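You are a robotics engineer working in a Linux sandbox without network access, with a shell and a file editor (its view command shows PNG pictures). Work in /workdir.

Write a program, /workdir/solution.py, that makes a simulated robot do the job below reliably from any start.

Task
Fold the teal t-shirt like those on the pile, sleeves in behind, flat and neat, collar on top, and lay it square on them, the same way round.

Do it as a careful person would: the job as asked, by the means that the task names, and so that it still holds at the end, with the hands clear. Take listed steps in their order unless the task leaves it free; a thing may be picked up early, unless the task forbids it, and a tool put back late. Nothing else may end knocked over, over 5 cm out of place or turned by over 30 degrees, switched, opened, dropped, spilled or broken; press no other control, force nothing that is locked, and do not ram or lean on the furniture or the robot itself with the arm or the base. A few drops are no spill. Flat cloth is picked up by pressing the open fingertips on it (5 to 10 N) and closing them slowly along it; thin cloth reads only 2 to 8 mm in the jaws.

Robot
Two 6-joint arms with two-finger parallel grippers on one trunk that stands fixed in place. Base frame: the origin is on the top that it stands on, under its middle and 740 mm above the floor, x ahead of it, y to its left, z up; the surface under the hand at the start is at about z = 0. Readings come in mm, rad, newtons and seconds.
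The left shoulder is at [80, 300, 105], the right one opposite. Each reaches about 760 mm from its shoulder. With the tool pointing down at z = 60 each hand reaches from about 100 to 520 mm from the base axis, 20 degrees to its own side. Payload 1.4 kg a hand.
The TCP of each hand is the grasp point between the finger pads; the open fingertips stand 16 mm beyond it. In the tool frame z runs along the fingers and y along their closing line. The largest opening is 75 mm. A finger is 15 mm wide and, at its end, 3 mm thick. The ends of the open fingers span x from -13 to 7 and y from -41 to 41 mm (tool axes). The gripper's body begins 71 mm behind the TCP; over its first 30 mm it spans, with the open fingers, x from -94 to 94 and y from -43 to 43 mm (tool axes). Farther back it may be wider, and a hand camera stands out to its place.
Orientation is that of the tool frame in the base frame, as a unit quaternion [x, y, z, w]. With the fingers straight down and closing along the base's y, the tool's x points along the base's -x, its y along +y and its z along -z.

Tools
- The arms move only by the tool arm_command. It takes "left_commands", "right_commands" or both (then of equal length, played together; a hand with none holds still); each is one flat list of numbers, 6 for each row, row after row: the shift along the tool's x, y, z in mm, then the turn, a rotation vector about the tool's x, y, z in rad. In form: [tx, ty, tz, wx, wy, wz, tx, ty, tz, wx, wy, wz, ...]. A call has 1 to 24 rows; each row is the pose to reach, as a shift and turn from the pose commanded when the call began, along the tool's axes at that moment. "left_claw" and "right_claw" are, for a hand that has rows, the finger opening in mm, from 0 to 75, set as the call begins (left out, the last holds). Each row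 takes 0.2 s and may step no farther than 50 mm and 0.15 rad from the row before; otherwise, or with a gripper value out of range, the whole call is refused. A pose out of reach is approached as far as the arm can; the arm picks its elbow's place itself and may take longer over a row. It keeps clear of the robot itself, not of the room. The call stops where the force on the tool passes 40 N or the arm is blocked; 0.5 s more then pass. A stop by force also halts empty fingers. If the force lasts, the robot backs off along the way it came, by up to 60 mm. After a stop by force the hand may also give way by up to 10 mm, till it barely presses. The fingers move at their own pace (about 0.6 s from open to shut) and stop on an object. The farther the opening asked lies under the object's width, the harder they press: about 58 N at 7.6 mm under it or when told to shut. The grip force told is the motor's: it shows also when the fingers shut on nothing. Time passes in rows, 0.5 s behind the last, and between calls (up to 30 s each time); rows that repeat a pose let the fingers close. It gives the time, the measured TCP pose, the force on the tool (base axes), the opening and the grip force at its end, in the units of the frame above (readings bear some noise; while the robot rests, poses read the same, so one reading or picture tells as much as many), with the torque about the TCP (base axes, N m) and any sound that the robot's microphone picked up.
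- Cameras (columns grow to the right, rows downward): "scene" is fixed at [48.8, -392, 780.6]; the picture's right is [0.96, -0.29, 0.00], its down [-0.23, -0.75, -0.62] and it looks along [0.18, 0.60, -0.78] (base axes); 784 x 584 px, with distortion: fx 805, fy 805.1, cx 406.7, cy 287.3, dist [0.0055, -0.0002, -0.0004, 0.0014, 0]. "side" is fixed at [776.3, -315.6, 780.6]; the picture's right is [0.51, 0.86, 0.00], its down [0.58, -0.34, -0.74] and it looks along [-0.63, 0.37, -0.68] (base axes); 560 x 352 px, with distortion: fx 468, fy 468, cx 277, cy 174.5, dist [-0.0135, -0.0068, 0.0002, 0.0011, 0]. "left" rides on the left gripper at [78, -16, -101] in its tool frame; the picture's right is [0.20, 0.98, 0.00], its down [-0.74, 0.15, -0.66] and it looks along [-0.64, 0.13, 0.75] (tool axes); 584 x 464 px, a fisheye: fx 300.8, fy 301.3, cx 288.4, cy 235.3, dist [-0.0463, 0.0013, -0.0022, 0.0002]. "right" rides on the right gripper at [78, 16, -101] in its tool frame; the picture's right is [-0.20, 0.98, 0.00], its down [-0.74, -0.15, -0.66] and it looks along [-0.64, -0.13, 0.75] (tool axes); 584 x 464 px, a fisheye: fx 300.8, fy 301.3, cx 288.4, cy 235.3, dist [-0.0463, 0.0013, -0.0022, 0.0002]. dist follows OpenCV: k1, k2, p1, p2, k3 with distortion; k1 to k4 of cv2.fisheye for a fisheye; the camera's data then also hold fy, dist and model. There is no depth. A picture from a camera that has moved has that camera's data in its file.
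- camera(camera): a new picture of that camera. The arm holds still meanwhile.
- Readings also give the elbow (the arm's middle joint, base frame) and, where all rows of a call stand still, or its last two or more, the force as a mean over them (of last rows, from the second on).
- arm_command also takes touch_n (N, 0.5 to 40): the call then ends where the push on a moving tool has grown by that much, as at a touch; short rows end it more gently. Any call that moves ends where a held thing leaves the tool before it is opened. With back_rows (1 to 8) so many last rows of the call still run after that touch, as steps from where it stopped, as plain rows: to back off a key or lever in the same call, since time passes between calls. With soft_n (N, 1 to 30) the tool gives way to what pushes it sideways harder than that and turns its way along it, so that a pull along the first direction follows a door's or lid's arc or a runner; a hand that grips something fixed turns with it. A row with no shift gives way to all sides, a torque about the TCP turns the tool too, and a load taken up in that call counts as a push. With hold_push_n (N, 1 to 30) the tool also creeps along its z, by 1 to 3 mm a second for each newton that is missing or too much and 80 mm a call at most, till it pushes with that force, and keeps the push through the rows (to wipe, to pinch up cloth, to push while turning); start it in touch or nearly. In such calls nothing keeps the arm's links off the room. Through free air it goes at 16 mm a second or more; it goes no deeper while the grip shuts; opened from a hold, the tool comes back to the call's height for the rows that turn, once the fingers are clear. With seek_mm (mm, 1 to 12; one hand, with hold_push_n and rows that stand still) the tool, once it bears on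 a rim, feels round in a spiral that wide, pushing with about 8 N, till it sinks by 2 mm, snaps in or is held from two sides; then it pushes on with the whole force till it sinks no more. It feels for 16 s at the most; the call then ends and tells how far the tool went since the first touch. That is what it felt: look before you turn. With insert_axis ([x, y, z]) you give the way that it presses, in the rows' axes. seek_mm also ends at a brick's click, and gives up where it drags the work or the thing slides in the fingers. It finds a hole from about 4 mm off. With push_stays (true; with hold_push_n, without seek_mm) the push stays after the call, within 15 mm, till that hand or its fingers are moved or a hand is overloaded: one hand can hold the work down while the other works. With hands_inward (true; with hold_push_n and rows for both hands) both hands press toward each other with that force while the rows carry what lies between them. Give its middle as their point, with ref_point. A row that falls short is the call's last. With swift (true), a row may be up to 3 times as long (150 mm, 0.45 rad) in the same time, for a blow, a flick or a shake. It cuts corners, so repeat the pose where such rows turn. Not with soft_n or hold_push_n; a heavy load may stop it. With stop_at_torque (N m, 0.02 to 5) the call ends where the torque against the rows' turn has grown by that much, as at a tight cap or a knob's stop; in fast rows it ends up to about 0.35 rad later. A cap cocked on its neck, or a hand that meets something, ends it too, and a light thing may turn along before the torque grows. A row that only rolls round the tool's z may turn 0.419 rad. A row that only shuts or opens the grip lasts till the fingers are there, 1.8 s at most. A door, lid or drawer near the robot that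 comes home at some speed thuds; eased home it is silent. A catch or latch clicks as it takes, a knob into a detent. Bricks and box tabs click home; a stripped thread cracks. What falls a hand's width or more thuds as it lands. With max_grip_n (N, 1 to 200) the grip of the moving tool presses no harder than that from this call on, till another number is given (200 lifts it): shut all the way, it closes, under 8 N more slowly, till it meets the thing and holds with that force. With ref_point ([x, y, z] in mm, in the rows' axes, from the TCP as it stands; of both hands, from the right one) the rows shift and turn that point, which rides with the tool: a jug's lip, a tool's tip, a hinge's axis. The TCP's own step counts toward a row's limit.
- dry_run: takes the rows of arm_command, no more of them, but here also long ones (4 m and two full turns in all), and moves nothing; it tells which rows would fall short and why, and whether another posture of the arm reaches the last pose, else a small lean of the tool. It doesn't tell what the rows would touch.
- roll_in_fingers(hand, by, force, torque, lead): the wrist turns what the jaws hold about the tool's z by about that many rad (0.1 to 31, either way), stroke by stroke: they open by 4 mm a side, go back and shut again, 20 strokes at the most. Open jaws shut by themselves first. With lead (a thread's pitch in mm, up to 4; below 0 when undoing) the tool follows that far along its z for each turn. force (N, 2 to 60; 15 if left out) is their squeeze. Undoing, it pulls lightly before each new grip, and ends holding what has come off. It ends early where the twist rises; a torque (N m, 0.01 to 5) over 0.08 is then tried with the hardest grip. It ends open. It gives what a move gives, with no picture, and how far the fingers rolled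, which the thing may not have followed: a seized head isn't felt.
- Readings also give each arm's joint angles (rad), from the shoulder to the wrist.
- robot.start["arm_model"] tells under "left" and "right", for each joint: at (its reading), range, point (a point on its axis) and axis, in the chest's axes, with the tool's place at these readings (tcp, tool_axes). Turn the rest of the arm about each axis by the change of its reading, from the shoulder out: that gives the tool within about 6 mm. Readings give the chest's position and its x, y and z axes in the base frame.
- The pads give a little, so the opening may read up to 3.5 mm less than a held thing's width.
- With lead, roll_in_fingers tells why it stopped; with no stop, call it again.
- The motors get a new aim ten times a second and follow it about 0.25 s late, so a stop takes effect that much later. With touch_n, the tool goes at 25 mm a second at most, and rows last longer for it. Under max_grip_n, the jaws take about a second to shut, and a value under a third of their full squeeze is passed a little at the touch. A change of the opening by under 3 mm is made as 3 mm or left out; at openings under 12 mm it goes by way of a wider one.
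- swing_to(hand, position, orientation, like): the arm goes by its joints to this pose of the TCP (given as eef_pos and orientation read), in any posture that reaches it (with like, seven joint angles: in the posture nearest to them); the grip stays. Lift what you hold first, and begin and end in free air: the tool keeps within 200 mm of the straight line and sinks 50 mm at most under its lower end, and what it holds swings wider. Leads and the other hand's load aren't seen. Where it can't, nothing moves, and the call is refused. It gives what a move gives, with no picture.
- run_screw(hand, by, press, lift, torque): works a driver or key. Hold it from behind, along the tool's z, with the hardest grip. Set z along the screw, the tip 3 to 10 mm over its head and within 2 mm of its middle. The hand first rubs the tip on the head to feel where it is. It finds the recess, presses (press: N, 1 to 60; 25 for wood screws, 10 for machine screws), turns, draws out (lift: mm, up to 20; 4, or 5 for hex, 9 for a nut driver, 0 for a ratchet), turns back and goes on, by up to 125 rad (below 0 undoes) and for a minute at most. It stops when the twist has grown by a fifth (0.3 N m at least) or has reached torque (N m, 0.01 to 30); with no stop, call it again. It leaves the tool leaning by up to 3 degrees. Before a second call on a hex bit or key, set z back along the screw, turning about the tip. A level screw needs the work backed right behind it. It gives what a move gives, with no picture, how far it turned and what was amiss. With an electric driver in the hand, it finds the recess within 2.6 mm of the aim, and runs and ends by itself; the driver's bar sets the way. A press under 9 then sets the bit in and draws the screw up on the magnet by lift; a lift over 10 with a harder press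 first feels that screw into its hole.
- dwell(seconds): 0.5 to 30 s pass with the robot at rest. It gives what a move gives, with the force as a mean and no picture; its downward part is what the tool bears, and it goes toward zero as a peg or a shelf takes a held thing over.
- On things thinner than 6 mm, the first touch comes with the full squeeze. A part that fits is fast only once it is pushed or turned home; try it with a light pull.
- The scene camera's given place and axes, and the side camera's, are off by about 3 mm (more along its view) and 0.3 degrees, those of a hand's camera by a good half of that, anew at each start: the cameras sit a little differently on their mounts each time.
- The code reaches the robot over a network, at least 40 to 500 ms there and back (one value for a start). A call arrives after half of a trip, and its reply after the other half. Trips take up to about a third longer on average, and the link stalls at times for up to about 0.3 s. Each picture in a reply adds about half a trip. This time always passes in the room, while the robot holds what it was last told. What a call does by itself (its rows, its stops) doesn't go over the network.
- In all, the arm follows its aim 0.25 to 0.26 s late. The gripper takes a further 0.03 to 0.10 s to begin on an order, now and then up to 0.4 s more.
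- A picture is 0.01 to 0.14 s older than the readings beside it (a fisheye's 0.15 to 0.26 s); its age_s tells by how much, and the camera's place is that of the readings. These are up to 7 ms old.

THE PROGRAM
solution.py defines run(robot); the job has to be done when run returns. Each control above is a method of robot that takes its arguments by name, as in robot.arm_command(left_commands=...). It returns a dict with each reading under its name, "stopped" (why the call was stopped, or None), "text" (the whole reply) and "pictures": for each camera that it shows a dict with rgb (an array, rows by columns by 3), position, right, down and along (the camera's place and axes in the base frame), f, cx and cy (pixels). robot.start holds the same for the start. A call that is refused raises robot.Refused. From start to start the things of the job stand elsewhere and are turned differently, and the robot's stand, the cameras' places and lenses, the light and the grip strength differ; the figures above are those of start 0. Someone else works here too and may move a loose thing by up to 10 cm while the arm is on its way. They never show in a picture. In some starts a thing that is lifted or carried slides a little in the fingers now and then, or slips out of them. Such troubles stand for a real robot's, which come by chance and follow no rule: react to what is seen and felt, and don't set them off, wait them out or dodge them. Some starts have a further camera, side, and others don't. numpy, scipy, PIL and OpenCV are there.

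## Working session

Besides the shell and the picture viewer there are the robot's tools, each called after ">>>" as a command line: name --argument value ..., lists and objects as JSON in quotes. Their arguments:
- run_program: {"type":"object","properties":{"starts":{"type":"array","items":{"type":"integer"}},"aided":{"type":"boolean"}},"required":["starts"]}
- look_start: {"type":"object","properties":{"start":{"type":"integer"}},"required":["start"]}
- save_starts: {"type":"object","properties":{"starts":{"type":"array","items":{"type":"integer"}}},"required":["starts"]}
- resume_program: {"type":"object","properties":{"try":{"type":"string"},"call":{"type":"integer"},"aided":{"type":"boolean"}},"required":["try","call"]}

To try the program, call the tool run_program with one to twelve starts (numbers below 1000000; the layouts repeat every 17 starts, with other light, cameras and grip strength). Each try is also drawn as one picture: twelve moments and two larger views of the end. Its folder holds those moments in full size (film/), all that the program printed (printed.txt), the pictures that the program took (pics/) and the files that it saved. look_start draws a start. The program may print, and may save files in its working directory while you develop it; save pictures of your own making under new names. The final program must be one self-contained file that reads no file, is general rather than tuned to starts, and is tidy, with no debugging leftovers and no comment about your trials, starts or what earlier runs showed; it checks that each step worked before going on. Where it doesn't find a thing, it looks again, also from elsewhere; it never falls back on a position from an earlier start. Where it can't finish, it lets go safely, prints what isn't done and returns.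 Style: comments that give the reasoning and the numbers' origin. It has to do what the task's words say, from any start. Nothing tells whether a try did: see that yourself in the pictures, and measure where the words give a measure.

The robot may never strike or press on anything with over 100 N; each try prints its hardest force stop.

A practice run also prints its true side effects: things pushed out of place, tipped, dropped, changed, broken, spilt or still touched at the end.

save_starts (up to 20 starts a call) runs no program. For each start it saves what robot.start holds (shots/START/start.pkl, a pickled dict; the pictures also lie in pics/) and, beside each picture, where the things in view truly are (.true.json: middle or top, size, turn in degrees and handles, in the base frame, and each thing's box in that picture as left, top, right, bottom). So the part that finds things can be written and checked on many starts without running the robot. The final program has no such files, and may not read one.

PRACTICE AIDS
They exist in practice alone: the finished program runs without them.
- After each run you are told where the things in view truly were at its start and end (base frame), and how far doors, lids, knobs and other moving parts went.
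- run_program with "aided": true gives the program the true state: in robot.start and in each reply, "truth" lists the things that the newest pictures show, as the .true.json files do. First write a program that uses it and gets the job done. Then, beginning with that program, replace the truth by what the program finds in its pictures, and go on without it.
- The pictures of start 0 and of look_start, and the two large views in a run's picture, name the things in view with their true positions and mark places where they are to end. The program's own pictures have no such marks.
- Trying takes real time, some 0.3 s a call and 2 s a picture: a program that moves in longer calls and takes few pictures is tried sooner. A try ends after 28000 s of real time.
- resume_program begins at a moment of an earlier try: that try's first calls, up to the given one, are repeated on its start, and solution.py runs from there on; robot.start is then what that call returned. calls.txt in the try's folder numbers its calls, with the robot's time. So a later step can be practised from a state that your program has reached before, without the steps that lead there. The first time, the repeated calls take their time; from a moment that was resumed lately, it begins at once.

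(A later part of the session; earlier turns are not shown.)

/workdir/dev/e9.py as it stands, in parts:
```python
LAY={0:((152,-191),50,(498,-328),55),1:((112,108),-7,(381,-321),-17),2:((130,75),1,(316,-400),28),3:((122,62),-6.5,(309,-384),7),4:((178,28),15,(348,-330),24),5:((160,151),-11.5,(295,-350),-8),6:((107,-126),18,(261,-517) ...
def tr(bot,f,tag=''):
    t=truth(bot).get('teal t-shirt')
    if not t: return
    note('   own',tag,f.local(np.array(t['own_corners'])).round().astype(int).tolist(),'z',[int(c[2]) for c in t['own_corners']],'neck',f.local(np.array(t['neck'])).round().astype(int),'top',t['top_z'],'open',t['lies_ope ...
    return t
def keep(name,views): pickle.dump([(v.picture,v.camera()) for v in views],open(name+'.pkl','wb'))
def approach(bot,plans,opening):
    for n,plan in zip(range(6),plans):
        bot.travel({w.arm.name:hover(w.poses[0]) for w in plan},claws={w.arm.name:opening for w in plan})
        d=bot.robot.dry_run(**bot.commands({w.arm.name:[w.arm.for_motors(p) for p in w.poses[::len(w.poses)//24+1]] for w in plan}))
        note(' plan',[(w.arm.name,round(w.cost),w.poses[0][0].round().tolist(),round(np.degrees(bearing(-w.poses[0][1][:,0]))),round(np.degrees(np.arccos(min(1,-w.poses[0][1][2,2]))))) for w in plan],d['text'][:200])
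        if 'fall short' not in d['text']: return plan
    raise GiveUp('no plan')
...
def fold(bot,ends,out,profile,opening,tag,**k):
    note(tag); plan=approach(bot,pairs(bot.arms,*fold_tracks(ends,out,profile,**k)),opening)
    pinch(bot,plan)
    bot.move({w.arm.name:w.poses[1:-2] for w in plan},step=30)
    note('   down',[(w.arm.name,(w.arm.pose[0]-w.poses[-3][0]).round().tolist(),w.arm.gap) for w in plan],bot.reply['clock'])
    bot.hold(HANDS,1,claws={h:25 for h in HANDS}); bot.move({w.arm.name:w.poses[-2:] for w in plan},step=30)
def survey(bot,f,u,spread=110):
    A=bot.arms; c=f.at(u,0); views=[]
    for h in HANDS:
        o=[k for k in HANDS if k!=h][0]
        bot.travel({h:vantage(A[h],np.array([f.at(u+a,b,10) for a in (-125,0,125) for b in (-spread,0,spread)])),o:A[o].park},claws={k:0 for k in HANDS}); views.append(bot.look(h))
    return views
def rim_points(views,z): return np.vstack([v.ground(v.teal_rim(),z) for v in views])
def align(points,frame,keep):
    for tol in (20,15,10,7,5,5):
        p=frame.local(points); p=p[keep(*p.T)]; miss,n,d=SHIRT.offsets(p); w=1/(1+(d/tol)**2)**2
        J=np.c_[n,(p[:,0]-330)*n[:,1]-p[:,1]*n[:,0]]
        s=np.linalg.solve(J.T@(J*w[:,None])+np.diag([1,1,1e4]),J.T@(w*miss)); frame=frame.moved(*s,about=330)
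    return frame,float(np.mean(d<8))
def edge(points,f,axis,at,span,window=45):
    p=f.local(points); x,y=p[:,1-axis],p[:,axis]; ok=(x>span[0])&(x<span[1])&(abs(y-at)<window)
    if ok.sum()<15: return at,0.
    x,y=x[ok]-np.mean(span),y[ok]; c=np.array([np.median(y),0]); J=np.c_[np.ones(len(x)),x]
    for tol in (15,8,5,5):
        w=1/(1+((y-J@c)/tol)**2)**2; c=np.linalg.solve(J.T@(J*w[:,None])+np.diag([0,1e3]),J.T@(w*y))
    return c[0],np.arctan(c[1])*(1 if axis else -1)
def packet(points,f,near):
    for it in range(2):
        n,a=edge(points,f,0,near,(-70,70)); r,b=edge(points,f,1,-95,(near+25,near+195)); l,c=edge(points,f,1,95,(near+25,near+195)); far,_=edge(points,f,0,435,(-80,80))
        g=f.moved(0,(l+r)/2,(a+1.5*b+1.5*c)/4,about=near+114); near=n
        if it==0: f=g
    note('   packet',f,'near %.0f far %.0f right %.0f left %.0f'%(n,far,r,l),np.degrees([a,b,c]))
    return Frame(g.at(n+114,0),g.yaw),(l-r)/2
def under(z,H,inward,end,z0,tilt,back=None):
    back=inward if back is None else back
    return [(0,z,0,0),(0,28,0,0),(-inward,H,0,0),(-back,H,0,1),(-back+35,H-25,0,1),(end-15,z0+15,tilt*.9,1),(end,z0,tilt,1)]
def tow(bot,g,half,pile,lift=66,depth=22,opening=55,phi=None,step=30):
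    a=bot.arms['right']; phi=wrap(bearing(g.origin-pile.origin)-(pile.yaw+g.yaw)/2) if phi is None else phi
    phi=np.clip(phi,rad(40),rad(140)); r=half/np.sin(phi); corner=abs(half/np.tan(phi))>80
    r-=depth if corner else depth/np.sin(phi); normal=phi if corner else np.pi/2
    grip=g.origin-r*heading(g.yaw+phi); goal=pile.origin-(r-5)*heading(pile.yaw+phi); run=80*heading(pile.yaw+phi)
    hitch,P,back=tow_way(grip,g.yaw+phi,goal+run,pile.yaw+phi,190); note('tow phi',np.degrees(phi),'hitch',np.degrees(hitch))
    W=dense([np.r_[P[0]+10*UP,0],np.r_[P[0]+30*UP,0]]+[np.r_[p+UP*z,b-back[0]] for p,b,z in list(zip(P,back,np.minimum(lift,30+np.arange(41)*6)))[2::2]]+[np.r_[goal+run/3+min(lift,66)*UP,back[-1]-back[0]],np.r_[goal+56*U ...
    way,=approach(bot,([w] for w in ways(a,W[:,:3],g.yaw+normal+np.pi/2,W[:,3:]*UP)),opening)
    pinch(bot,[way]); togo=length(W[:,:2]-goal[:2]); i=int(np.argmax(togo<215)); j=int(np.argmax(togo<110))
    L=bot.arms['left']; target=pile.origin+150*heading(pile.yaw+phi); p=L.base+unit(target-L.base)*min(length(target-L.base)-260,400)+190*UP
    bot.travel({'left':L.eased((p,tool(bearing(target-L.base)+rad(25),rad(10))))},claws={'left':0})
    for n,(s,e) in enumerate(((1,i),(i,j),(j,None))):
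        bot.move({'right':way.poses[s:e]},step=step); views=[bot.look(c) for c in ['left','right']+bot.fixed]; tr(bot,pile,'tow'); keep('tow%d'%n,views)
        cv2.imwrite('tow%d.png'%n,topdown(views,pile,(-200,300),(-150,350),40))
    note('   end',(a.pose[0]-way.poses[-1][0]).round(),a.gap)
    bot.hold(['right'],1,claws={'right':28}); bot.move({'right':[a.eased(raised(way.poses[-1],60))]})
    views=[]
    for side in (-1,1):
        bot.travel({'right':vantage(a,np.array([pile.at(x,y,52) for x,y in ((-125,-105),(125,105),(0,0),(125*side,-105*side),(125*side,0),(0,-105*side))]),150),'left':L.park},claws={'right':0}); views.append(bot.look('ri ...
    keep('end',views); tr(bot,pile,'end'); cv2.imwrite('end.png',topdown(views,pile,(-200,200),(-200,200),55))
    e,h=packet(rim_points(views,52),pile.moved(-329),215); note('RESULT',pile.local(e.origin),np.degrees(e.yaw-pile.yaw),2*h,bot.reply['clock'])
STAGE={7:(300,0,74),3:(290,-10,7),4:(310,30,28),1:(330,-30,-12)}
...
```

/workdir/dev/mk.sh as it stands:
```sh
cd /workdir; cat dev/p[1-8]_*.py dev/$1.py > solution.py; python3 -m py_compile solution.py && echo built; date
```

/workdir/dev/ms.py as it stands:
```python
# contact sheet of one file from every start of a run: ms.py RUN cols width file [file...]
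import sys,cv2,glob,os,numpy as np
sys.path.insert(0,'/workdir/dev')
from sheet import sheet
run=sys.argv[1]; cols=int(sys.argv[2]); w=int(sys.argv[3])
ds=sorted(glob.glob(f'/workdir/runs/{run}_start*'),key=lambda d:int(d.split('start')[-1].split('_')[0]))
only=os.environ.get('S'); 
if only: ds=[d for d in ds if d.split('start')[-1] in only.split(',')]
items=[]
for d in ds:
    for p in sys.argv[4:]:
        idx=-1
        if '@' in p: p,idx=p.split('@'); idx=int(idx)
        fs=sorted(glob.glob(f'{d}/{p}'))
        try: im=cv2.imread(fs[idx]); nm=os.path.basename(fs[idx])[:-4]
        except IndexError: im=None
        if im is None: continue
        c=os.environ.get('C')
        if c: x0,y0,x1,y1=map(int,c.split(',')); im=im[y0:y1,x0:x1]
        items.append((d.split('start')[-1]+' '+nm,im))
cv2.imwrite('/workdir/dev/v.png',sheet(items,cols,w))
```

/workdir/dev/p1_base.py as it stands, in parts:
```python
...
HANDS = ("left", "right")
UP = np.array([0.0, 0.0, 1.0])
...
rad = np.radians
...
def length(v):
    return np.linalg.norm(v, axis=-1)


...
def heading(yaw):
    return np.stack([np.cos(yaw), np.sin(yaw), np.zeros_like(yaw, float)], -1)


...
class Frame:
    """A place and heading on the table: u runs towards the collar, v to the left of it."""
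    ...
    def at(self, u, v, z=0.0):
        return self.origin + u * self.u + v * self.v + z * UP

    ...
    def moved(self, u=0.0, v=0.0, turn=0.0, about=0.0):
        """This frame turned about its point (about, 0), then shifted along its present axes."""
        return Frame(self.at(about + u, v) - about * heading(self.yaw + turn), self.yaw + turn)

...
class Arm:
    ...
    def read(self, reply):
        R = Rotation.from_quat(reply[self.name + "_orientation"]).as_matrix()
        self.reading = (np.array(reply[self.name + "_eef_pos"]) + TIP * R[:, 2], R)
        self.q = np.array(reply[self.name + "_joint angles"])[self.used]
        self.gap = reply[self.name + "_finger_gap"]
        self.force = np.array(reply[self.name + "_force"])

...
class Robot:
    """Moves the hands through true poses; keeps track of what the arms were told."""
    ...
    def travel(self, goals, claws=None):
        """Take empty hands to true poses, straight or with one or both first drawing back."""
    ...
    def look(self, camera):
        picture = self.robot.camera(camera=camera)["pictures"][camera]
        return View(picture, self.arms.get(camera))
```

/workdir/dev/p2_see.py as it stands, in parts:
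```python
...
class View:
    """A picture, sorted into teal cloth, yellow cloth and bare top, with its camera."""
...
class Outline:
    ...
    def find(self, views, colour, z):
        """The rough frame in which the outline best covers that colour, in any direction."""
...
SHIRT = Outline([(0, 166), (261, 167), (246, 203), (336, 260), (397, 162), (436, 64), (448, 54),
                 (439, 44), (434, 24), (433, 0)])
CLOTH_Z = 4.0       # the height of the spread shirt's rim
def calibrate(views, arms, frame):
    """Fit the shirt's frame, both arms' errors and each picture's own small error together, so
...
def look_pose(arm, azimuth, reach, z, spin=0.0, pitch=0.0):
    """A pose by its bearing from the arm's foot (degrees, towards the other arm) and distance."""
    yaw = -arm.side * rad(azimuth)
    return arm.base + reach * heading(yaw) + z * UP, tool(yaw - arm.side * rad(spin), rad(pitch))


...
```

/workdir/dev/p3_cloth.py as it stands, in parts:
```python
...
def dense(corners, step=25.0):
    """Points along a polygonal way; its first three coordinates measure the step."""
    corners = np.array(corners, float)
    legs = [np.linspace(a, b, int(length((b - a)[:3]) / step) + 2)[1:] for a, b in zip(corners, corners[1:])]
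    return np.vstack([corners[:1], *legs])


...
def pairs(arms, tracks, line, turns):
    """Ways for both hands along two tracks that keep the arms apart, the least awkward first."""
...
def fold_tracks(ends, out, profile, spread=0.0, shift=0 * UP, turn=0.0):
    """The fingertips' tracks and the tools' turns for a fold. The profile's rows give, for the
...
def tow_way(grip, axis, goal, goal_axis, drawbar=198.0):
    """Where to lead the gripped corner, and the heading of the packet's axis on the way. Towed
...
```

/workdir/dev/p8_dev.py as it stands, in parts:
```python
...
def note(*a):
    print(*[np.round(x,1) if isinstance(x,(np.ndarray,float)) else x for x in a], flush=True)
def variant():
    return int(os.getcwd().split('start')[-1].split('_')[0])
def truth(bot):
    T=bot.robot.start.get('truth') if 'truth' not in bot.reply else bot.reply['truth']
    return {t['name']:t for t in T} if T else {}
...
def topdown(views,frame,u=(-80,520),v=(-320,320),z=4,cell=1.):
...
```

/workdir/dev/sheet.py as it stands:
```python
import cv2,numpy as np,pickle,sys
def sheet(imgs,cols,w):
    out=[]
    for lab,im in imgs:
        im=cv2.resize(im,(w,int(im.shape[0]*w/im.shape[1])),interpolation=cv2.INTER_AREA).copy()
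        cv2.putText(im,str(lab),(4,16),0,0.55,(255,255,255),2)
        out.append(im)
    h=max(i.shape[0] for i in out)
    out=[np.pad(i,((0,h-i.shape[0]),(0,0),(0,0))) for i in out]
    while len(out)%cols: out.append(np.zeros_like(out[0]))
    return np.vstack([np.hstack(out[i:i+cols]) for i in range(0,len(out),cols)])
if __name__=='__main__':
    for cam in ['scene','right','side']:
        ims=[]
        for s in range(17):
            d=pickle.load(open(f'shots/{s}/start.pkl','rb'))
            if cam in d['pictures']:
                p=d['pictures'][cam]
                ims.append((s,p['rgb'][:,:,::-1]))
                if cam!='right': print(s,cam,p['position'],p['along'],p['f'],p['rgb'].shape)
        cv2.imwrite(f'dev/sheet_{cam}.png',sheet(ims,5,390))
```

View /workdir/dev/v.png

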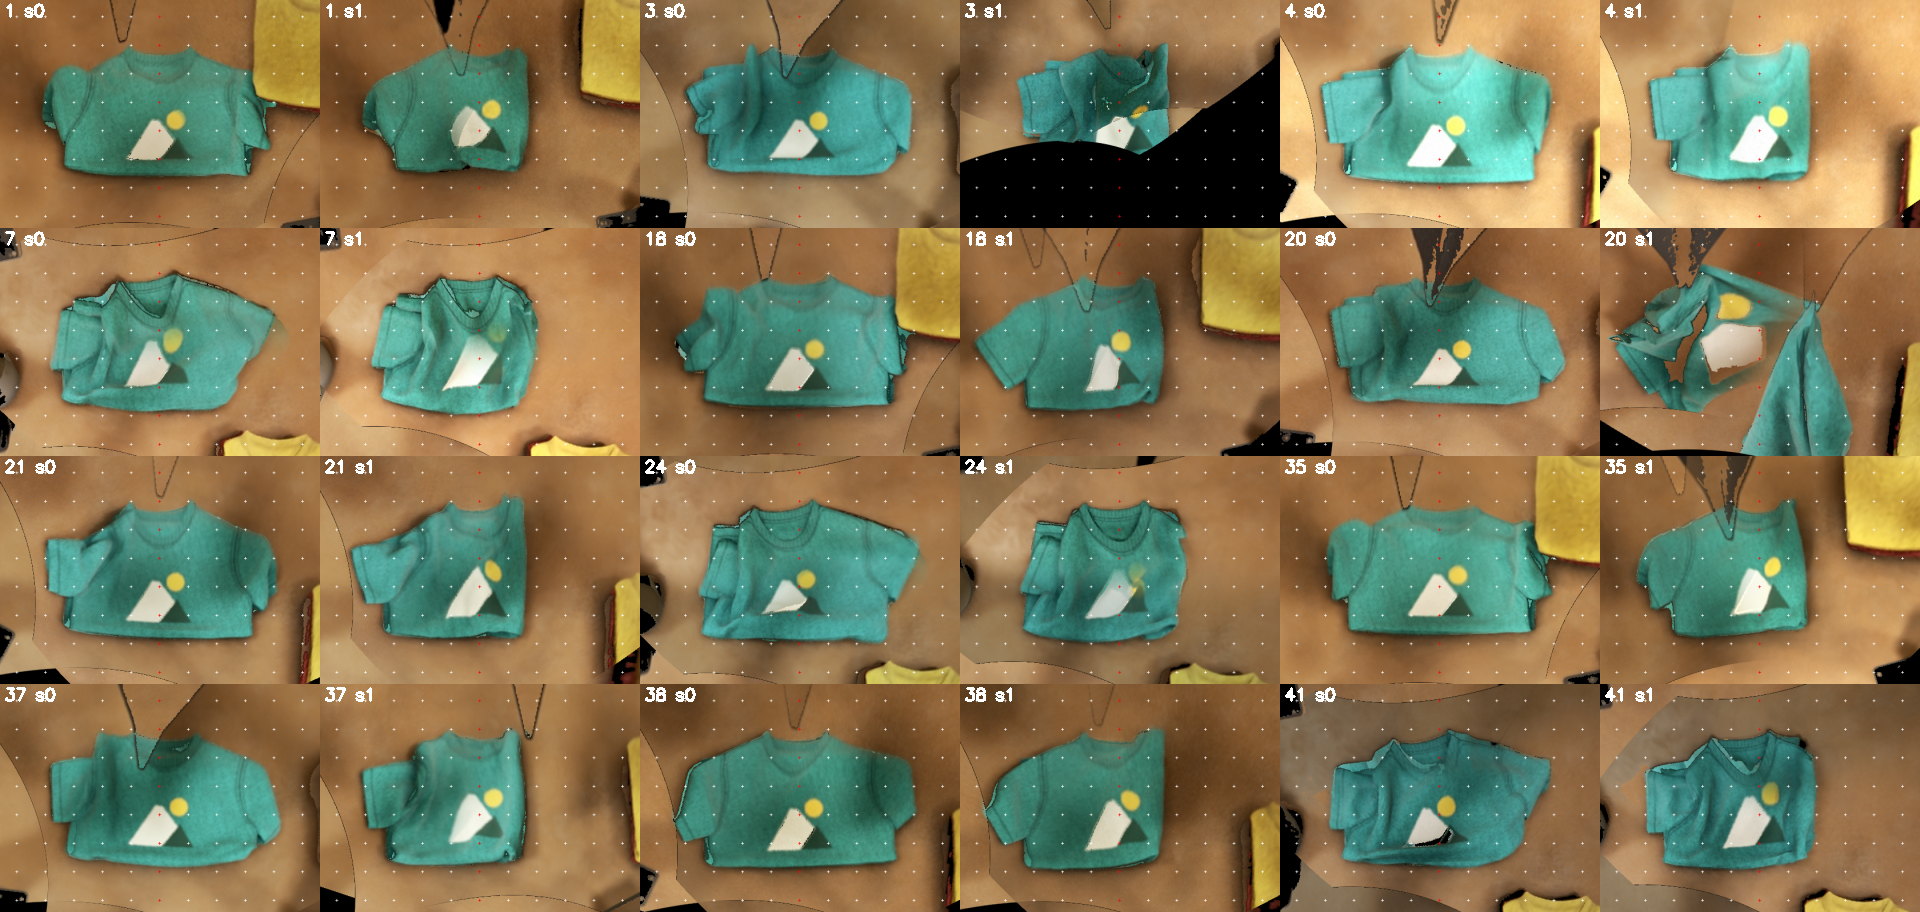

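```bash
cd /workdir/runs; for s in 20 35 18 1; do echo "== $s"; sed 's/np.float64//g; s/every row is in reach//; s/\.0,/,/g; s/\.0\]/]/g' 011_start$s/log.txt | cut -c1-260 | head -22 | tail -n +7; done; S=20,3,35 python3 ../dev/ms.py 011 6 320 film/04* film/05* 'film/06*' 'film/07*' 'film/08*' 2>&1 | tail -1
```

```text
== 20
  seen (-53, -39, 7.1 deg) 0.6 near 225.9 -1.9 right 
   own  [[415, 165], [358, -152], [324, -165], [400, 178]] z [2, 1, 1, 3] neck [444 -10] top 35.0 open 0.5
side
 plan [('right', 29, [211, -87, 6], 7, 36), ('left', 31, [339, -71, 6], -163, 10)] 
   shut [('right', [1, -3, 0], 6.7, (6.8)), ('left', [7, 3, 2], 7.1, (9.5))]
cut short: None ['right hand out of reach, approached as far as the arm can: row 1 (row 1: the arm would meet the other arm; short by 13.0 mm and 0.017 rad)']
   down [('right', [-1, 7, -6], 6.5), ('left', [6, 15, -4], 7.1)] 55.1
cut short: None ["left hand out of reach, approached as far as the arm can: row 1 (row 1: the arm can't take that pose from this posture; short by 0.0 mm and 0.052 rad)"]
cut short: None ['right hand out of reach, approached as far as the arm can: row 2 (row 2: the arm would meet the other arm; short by 14.0 mm and 0.0 rad)']
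cut short: stopped in row 24 (right hand): the arm was blocked; the commanded pose is now the measured one []
cut short: stopped in row 6 (left hand): the held thing left the tool; the commanded pose is now the measured one []
  seen (15, -135, 16.9 deg) 0.5 near 241.8 12.7 right ((-104.67169418781312), (0.17849116597224743))
   own  [[237, -58], [166, -141], [79, -142], [249, -31]] z [2, 13, 7, 1] neck [ 227 -102] top 197.0 open 0.2
side
 plan [('right', 28, [252, 21, 6], 17, 36), ('left', 61, [360, 54, 6], -143, 20)] 
   shut [('right', [-6, 5, -3], 0, (8.2)), ('left', [2, -2, -2], 0, (5.8))]
== 35
  seen (-1, 41, -12.1 deg) 0.5 near 218.2 -1.4 right 
   own  [[351, 144], [344, -154], [348, -170], [348, 177]] z [2, 1, 1, 1] neck [441   1] top 49.0 open 0.5
side
 plan [('left', 29, [226, -85, 6], -12, 36), ('right', 15, [360, -114, 6], -12, 10)] 
   shut [('left', [3, -9, 7], 5.9, (8.5)), ('right', [-1, 1, -4], 4.1, (5.3))]
   down [('left', [5, 1, 8], 5.9), ('right', [1, 5, -1], 4.1)] 58.1
  seen (-4, 43, -16.4 deg) 0.6 near 218.2 5.0 right ((-78.18130993008629), (0.06628659121533684))
   own  [[363, 160], [389, -17], [342, 39], [329, 199]] z [2, 15, 1, 1] neck [442   3] top 34.0 open 0.4
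side
 plan [('left', 29, [256, 46, 6], -16, 36), ('right', 47, [387, 7, 6], 144, 0)] 
cut short: stopped in row 1 (right hand): the force on the tool passed its limit at 40 N (the readings are from after the stop); the commanded pose is now the measured one []
   shut [('left', [-2, 6, 7], 13.7, (-0.1)), ('right', [-16, -25, 1], 0, (0.7))]
   down [('left', [-1, -4, 1], 4.8), ('right', [2, -1, -2], 0.0)] 80.1
   own half [[244, -42], [380, -11], [333, 33], [206, 12]] z [12, 20, 1, 1] neck [377  17] top 74.0 open 0.2
   packet (-4, 41, -19.6 deg) near 216 far 425 right -85 left 76 [  9.4  13.6 -21.6]
tow phi 125.6 hitch 16.1
== 18
  seen (1, 35, -11.6 deg) 0.5 near 217.6 -1.4 right 
   own  [[373, 167], [348, -157], [343, -160], [351, 216]] z [2, 2, 1, 2] neck [441   7] top 40.0 open 0.5
side
 plan [('left', 29, [227, -93, 6], -12, 36), ('right', 15, [362, -121, 6], -12, 10)] 
   shut [('left', [1, -8, 8], 6.7, (10.3)), ('right', [-2, 1, -4], 4.6, (4.6))]
   down [('left', [3, 1, 9], 6.7), ('right', [-1, 4, -1], 4.5)] 60.4
  seen (-7, 9, -13.2 deg) 0.9 near 215.1 4.5 right ((-73.6384826991706), (-0.000892182532323254))
   own  [[361, 174], [388, 10], [327, 28], [347, 251]] z [2, 13, 1, 2] neck [441  11] top 45.0 open 0.4
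side
 plan [('left', 29, [250, 31, 6], -13, 36), ('right', 50, [386, -1, 6], 7, 20)] 
   shut [('left', [6, 4, 5], 3.8, (9.9)), ('right', [-25, -14, -3], 4.8, (10.9))]
   down [('left', [10, -3, 8], 3.8), ('right', [-18, -11, -6], 4.6)] 82.6
   own half [[404, -9], [413, 9], [333, 23], [309, -5]] z [10, 4, 1, 5] neck [451  22] top 41.0 open 0.2
   packet (-10, -3, -10.8 deg) near 239 far 449 right -86 left 88 [ 4.8  5.6 -8.2]
tow phi 113.7 hitch 30.1
 plan [('right', 2, [353, -138, 10], -11, 0)] 
== 1
  seen (-6, 33, -10.9 deg) 0.5 near 222.8 -1.3 right 
   own  [[366, 164], [349, -163], [334, -166], [339, 195]] z [2, 1, 1, 1] neck [444   2] top 39.0 open 0.5
side
 plan [('left', 29, [228, -93, 6], -11, 36), ('right', 16, [357, -118, 6], -11, 10)] 
   shut [('left', [2, -6, 6], 6.9, (9.6)), ('right', [-2, -1, -2], 4.4, (4.0))]
   down [('left', [3, 2, 8], 6.9), ('right', [0, 3, 2], 4.1)] 54.1
  seen (-14, 37, -11.9 deg) 0.6 near 232.4 1.3 right ((-83.49703895650231), (0.006232214718985395))
   own  [[364, 154], [395, -22], [350, 34], [326, 193]] z [2, 18, 5, 1] neck [445   1] top 36.0 open 0.4
side
 plan [('left', 29, [259, 61, 6], -12, 36), ('right', 50, [379, 36, 6], 8, 20)] 
   shut [('left', [2, 3, 3], 6.9, (9.5)), ('right', [-8, -15, 1], 6.4, (10.7))]
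   down [('left', [2, 4, 1], 6.7), ('right', [-6, -15, -0], 6.4)] 81.1
   own half [[393, -14], [409, -62], [374, -8], [284, 2]] z [2, 20, 3, 1] neck [450  16] top 44.0 open 0.3
   packet (-12, 43, -14.5 deg) near 242 far 454 right -105 left 103 [ 3.7  5.4 -8.2]
tow phi 115.9 hitch 8.5
 plan [('right', 2, [350, -136, 10], -15, 0)] 
```

View /workdir/dev/v.png

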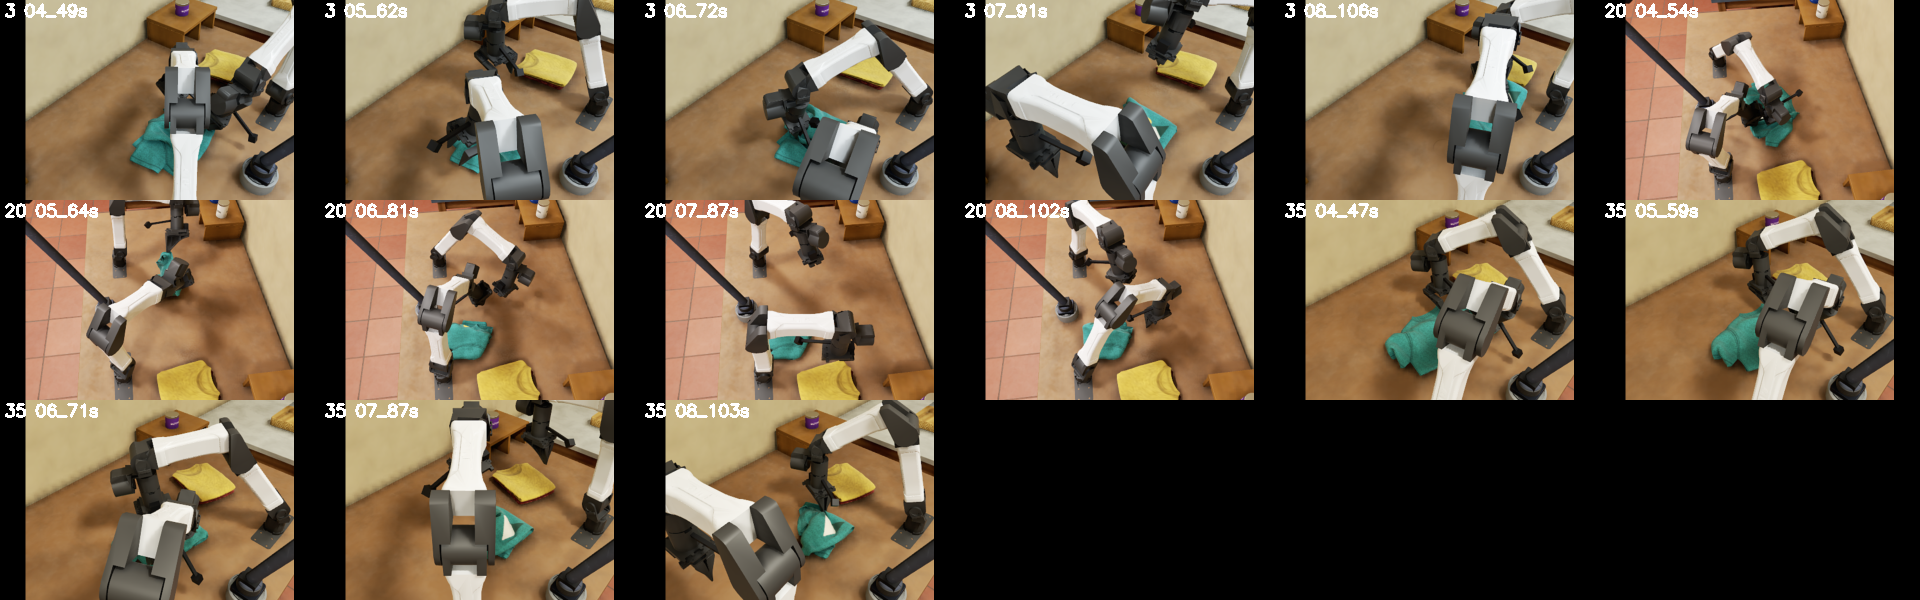

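```bash
cd /workdir/dev; python3 - <<'EOF'
s=open('e9.py').read()
i=s.index('STAGE=')
s=s[:i]
s=s.replace("for n,(s,e) in enumerate(((1,i),(i,j),(j,None))):","for n,(s,e) in enumerate(((1,i),(i,j),(j,None))):").replace("views=[bot.look(c) for c in ['left','right']+bot.fixed]; tr(bot,pile,'tow'); keep('tow%d'%n,views)\n        cv2.imwrite('tow%d.png'%n,topdown(views,pile,(-200,300),(-150,350),40))","views=[bot.look(c) for c in ['left']]; tr(bot,pile,'tow')")
s=s.replace("note('   own',tag,","y=truth(bot).get('folded yellow t-shirt'); note('   own',tag,y['centre'][:2] if y and tag in('tow','end') else '',")
s+='''STAGE={7:(285,-40,72),4:(310,30,32),10:(320,40,35)}
def look_at(bot,f,u,spread,tag,keepf,z=9):
    views=survey(bot,f,u,spread); P=rim_points(views,z); keep(tag,views)
    f,share=align(P,f,keepf); note('  seen',f,share); tr(bot,f)
    cv2.imwrite(tag+'.png',topdown(views,f,(u-280,u+280),(-280,280),10)); return f,P
def run(robot):
    n=variant(); k=n//17%4; L=LAY[n%17]; pile=Frame(L[2],rad(L[3]))
    import sys; sys.stdout=open('log.txt','w'); note('variant',k)
    bot=Robot(robot); A=bot.arms
    views=[View(robot.start['pictures'][c],A.get(c)) for c in robot.start['pictures']]
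    for a in [(15,330,125,35),(55,170,130,-35),(30,400,100,10,20)]:
        bot.travel({h:look_pose(A[h],*a) for h in HANDS},claws={h:0 for h in HANDS}); views+=[bot.look(h) for h in HANDS]
    f,sc=SHIRT.find(views,'teal',CLOTH_Z); f,sh=calibrate(views,A,f); note(f,bot.reply['clock'])
    pickle.dump({h:A[h].error for h in HANDS},open('err.pkl','wb'))
    try:
        S=STAGE[n%17]; g=Frame(S[:2],rad(S[2])).moved(-315,50 if k!=2 else 0); near=210
        vh,vs=((80,80),(62,76),(68,78),(0,0))[k]
        for s in {0:(1,),1:(1,),2:(-1,1),3:()}[k]:
            fold(bot,[f.at(50,s*vh),f.at(385,s*vs)],s*f.v,under(3,168,190,-5,8,0),40,'side')
            f,P=look_at(bot,f,220,100,'a%d'%(s>0),lambda u,v:(s*v<50)&((k!=2)|(s<0)|(abs(v)<55)),6)
            if k==2 and s>0:
                l,a=edge(P,f,1,90,(40,400)); r,b=edge(P,f,1,-90,(40,400)); f=f.moved(0,(l+r)/2,(a+b)/2,about=220)
            left,a=edge(P,f,1,s*90,(40,400)); note('  edge',left,np.degrees(a))
        vl,vr=(145,-145) if k==3 else (left-(18,28,18)[k],-145 if k<2 else 18-left); m=(vl+vr)/2
        fold(bot,[f.at(210,vl),f.at(210,vr)],-f.u,under(4 if k==3 else 5,190 if k==3 else 180,60,0,14,40,180),40 if k==3 else 60,'half',spread=3,shift=g.at(210,m)-f.at(210,m),turn=g.yaw-f.yaw)
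        f=g.moved(-15)
        for s in {0:(-1,),1:(-1,),2:(),3:(-1,1)}[k]:
            f,P=look_at(bot,f,320,150,'s%d'%(s>0),lambda u,v:(u>near+25)&(v>(-55 if s>0 else -999))&(v<(999 if k==3 else 60))&((u<262)|(abs(v)<150)))
            near,a=edge(P,f,0,near,(-60,140) if k==3 else (-140,60)); note('  near',near,np.degrees(a),'left',edge(P,f,1,95,(near+25,near+195)) if k<3 else '')
            fold(bot,[f.at(near+25,s*79),f.at(388,s*79)],s*f.v,under(6,155,175,-10 if s>0 else 60,14 if s<0 else 18,0),60,'side')
            if s<0: f=f.moved(0,-62)
        views=survey(bot,f,320); keep('half',views); tr(bot,f,'half'); cv2.imwrite('half.png',topdown(views,f,(130,530),(-200,200),15))
        g,half=packet(rim_points(views,12),f,near); pickle.dump((g.origin,g.yaw,half),open('g.pkl','wb'))
        tow(bot,g,half,pile,lift=85)
    except GiveUp as e: note('gave up',e)
'''
open('e10.py','w').write(s)
EOF
sh mk.sh e10; time python3 mock.py 7 24 41 58 4 21 38 55 10 27 44 61 2>&1 | head -30; for n in 7 41 58 4 38 55 10 44 61; do echo $n; grep -E "plan|hitch" /tmp/m_start$n/log.txt | sed 's/\.0//g' | cut -c1-150; done
```

```text
built
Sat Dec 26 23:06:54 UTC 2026
MOCK: out of reach left [120. 140. 153.] 6 [ 85.  -7. 108.  89. 116.  39.] ['run784', 'look_at759', 'survey711', 'travel336', 'play270']
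MOCK: out of reach left [134. 145. 153.] 11 [ 79.  -5. 107.  91. 114.  39.] ['run784', 'look_at759', 'survey711', 'travel336', 'play270']
MOCK: out of reach left [124. 142. 153.] 3 [ 86.  -9. 109.  89. 119.  46.] ['run784', 'look_at759', 'survey711', 'travel336', 'play270']
MOCK: out of reach left [136. 147. 154.] 8 [ 79.  -7. 108.  90. 116.  45.] ['run784', 'look_at759', 'survey711', 'travel336', 'play270']
7 clock 26 calls 11 ['gave up no plan\n']
24 clock 26 calls 11 ['gave up no plan\n']
41 clock 43 calls 19 ['gave up no plan\n']
58 clock 91 calls 39 []
4 clock 86 calls 39 []
21 clock 87 calls 39 []
38 clock 90 calls 39 []
55 clock 85 calls 39 []
10 clock 93 calls 39 []
27 clock 93 calls 39 []
44 clock 91 calls 39 []
61 clock 90 calls 39 []
7
 plan [('right', 3, [186, -22, 3], 57, 10), ('left', 9, [369, 258, 3], 57, 0)] 
gave up no plan
41
 plan [('right', 3, [310, -103, 3], 55, 10), ('left', 7, [501, 172, 3], 55, 10)] 
 plan [('right', 4, [196, -29, 3], 59, 0), ('left', 10, [370, 257, 3], 59, 0)] 
gave up no plan
58
 plan [('left', 88, [219, 147, 4], -13, 20), ('right', 58, [462, -11, 4], -13, 20)] 
 plan [('right', 10, [283, -139, 6], 72, 20), ('left', 11, [331, 6, 6], -108, 20)] 
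 plan [('right', 10, [192, -110, 6], 72, 20), ('left', 14, [239, 36, 6], -108, 20)] 
tow phi 44 hitch 6.1
 plan [('right', 2, [345, -153, 10], 26, 0)] 
4
 plan [('right', 5, [206, 118, 3], 15, 10), ('left', 19, [529, 205, 3], 15, 20)] 
 plan [('left', 7, [362, 152, 5], -75, 0), ('right', 18, [418, -58, 5], 105, 20)] 
 plan [('right', 18, [245, -45, 6], 32, 28), ('left', 8, [375, 36, 6], 32, 0)] 
tow phi 68 hitch 17.6
 plan [('right', 2, [325, -61, 10], 32, 0)] 
38
 plan [('right', 9, [244, -25, 3], 13, 0), ('left', 32, [570, 52, 3], 13, 36)] 
 plan [('right', 5, [209, 107, 3], 17, 10), ('left', 19, [530, 203, 3], 17, 20)] 
 plan [('left', 12, [362, 152, 5], -75, 20), ('right', 18, [399, 13, 5], 105, 20)] 
tow phi 68.9 hitch 16.6
 plan [('right', 2, [320, -50, 10], 32, 0)] 
55
 plan [('left', 40, [343, 222, 4], -75, 20), ('right', 12, [418, -58, 4], 105, 10)] 
 plan [('right', 18, [245, -45, 6], 32, 28), ('left', 8, [375, 36, 6], 32, 0)] 
 plan [('right', 10, [194, 36, 6], 32, 20), ('left', 14, [324, 118, 6], 32, 10)] 
tow phi 68 hitch 17.6
 plan [('right', 2, [325, -61, 10], 32, 0)] 
10
 plan [('right', 6, [141, 71, 3], 11, 0), ('left', 13, [469, 138, 3], 11, 10)] 
 plan [('left', 6, [299, 95, 5], -78, 10), ('right', 11, [343, -117, 5], -78, 0)] 
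 plan [('right', 18, [259, -38, 6], 35, 28), ('left', 8, [384, 50, 6], 35, 0)] 
tow phi 81.8 hitch 54.9
 plan [('right', 4, [355, -39, 10], 35, 0)] 
44
 plan [('right', 8, [171, -74, 3], 10, 0), ('left', 28, [501, -17, 3], 10, 36)] 
 plan [('right', 6, [143, 60, 3], 13, 0), ('left', 13, [470, 136, 3], 13, 10)] 
 plan [('left', 10, [299, 95, 5], -78, 20), ('right', 18, [328, -46, 5], 102, 20)] 
tow phi 82.8 hitch 53.8
 plan [('right', 4, [349, -29, 10], 35, 0)] 
61
 plan [('left', 40, [285, 167, 4], -68, 10), ('right', 12, [343, -117, 4], 102, 10)] 
 plan [('right', 18, [259, -38, 6], 35, 28), ('left', 8, [384, 50, 6], 35, 0)] 
 plan [('right', 10, [204, 40, 6], 35, 20), ('left', 14, [329, 128, 6], 35, 10)] 
tow phi 81.8 hitch 54.9
 plan [('right', 4, [355, -39, 10], 35, 0)] 
real	0m41.889s
user	0m39.564s
sys	0m3.084s
```

```bash
cd /workdir/dev; python3 - <<'EOF'
s=open('e10.py').read()
s=s.replace("7:(285,-40,72)","7:(335,0,70)")
i=s.index("    a=bot.arms['right']; phi="); j=s.index("    W=dense([np.r_[P[0]+10*UP,0]")
s=s[:i]+'''    a=bot.arms['right']; best=(9,)
    for phi in rad(np.arange(40,126,7)):
        r=half/np.sin(phi); corner=abs(half/np.tan(phi))>80
        r-=depth if corner else depth/np.sin(phi); normal=phi if corner else np.pi/2
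        grip=g.origin-r*heading(g.yaw+phi); goal=pile.origin-(r-5)*heading(pile.yaw+phi); run=70*heading(pile.yaw+phi)
        hitch,P,back=tow_way(grip,g.yaw+phi,goal+run,pile.yaw+phi,190); cost=hitch+.2*abs(phi-rad(75))
        if cost<best[0]: best=cost,hitch,P,back,phi,normal,goal,run
    cost,hitch,P,back,phi,normal,goal,run=best; note('tow phi',np.degrees(phi),'hitch',np.degrees(hitch),P[:,0].max())
    high=np.clip(30+(330-length(P-goal))*.6,45,lift)
'''+s[j:]
s=s.replace("np.minimum(lift,30+np.arange(41)*6)","np.minimum(high,30+np.arange(41)*6)").replace("goal+run/3+min(lift,66)*UP","goal+run/3+72*UP").replace("goal+56*UP","goal+58*UP")
open('e10.py','w').write(s)
EOF
sh mk.sh e10; time python3 mock.py 7 24 41 58 4 10 44 2>&1 | head -30; for n in 7 41 58 4 10 44; do echo $n; grep -E "plan|hitch" /tmp/m_start$n/log.txt | sed 's/\.0//g' | cut -c1-150; done
```

```text
built
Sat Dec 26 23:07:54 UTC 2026
7 clock 87 calls 39 []
24 clock 87 calls 39 []
41 clock 83 calls 39 []
58 clock 92 calls 40 []
4 clock 86 calls 39 []
10 clock 91 calls 39 []
44 clock 89 calls 39 []
7
 plan [('right', 3, [186, -22, 3], 57, 10), ('left', 9, [369, 258, 3], 57, 0)] 
 plan [('left', 28, [280, 107, 5], -33, 10), ('right', 58, [462, -11, 5], -13, 20)] 
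 plan [('right', 4, [330, -99, 6], 70, 10), ('left', 16, [382, 45, 6], -110, 20)] 
tow phi 40 hitch 35.9 443.7
 plan [('right', 2, [387, -128, 10], 20, 0)] 
41
 plan [('right', 3, [310, -103, 3], 55, 10), ('left', 7, [501, 172, 3], 55, 10)] 
 plan [('right', 4, [196, -29, 3], 59, 0), ('left', 10, [370, 257, 3], 59, 0)] 
 plan [('left', 52, [280, 107, 5], -43, 28), ('right', 57, [401, 29, 5], -13, 20)] 
tow phi 40 hitch 28.7 443.7
 plan [('right', 2, [376, -124, 10], 20, 0)] 
58
 plan [('left', 72, [219, 147, 4], -13, 10), ('right', 46, [462, -11, 4], -23, 28)] 
 plan [('right', 4, [330, -99, 6], 70, 10), ('left', 16, [382, 45, 6], -110, 20)] 
 plan [('right', 6, [240, -66, 6], 70, 10), ('left', 16, [292, 77, 6], -110, 20)] 
tow phi 40 hitch 35.9 443.7
 plan [('right', 2, [387, -128, 10], 20, 0)] 
4
 plan [('right', 5, [206, 118, 3], 15, 10), ('left', 19, [529, 205, 3], 15, 20)] 
 plan [('left', 7, [362, 152, 5], -75, 0), ('right', 18, [418, -58, 5], 105, 20)] 
 plan [('right', 18, [245, -45, 6], 32, 28), ('left', 8, [375, 36, 6], 32, 0)] 
tow phi 75 hitch 16.6 348.1
 plan [('right', 2, [333, -56, 10], 32, 0)] 
10
 plan [('right', 6, [141, 71, 3], 11, 0), ('left', 13, [469, 138, 3], 11, 10)] 
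 plan [('left', 6, [299, 95, 5], -78, 10), ('right', 11, [343, -117, 5], -78, 0)] 
 plan [('right', 18, [259, -38, 6], 35, 28), ('left', 8, [384, 50, 6], 35, 0)] 
tow phi 103 hitch 32.7 401.8
 plan [('right', 3, [378, -23, 10], 35, 10)] 
44
 plan [('right', 8, [171, -74, 3], 10, 0), ('left', 28, [501, -17, 3], 10, 36)] 
 plan [('right', 6, [143, 60, 3], 13, 0), ('left', 13, [470, 136, 3], 13, 10)] 
 plan [('left', 10, [299, 95, 5], -78, 20), ('right', 18, [328, -46, 5], 102, 20)] 
tow phi 103 hitch 32 400.2
 plan [('right', 3, [371, -14, 10], 35, 10)] 
real	0m33.206s
user	0m31.626s
sys	0m2.233s
```

```bash
cd /workdir/dev; sed -i 's/7:(335,0,70)/7:(325,0,52)/' e10.py; sh mk.sh e10; python3 mock.py 7 41 58 2>&1 | head -30; for n in 7 41 58; do echo $n; grep -E "plan|hitch" /tmp/m_start$n/log.txt | sed 's/\.0//g' | cut -c1-150; done
```

```text
built
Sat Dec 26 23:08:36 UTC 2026
7 clock 86 calls 39 []
41 clock 83 calls 39 []
58 clock 6 calls 3 ['gave up no plan\n']
7
 plan [('right', 3, [186, -22, 3], 57, 10), ('left', 9, [369, 258, 3], 57, 0)] 
 plan [('left', 57, [280, 107, 5], -53, 28), ('right', 38, [462, -11, 5], -33, 36)] 
 plan [('right', 9, [289, -93, 6], 52, 20), ('left', 11, [384, 28, 6], -128, 10)] 
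tow phi 40 hitch 25.2 443.7
 plan [('right', 2, [335, -138, 10], 2, 0)] 
41
 plan [('right', 3, [310, -103, 3], 55, 10), ('left', 7, [501, 172, 3], 55, 10)] 
 plan [('right', 4, [196, -29, 3], 59, 0), ('left', 10, [370, 257, 3], 59, 0)] 
 plan [('left', 37, [280, 107, 5], -43, 28), ('right', 57, [401, 29, 5], -13, 20)] 
tow phi 40 hitch 20.5 443.7
 plan [('right', 2, [326, -130, 10], 2, 0)] 
58
gave up no plan
```

```bash
cd /workdir/dev; python3 - <<'EOF'
s=open('e10.py').read()
s=s.replace("plan=approach(bot,pairs(bot.arms,*fold_tracks(ends,out,profile,**k)),opening)","plan=approach(bot,(p for t in (1,.5,0) for p in pairs(bot.arms,*fold_tracks(ends,out,np.array(profile)*[1,1,t,1],**k))),opening)")
s=s.replace("60,0,14,40,180)","60,0,14,30,180)")
open('e10.py','w').write(s)
EOF
sh mk.sh e10; python3 mock.py 58 2>&1 | head -30; for n in 58; do echo $n; grep -E "plan|hitch" /tmp/m_start$n/log.txt | sed 's/\.0//g' | cut -c1-150; done
```

```text
built
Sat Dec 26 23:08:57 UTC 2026
58 clock 87 calls 39 []
58
 plan [('left', 6, [219, 147, 4], -33, 10), ('right', 38, [462, -11, 4], -33, 36)] 
 plan [('right', 9, [289, -93, 6], 52, 20), ('left', 11, [384, 28, 6], -128, 10)] 
 plan [('right', 9, [214, -34, 6], 52, 20), ('left', 12, [308, 87, 6], -128, 10)] 
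tow phi 40 hitch 25.2 443.7
 plan [('right', 2, [335, -138, 10], 2, 0)] 
```

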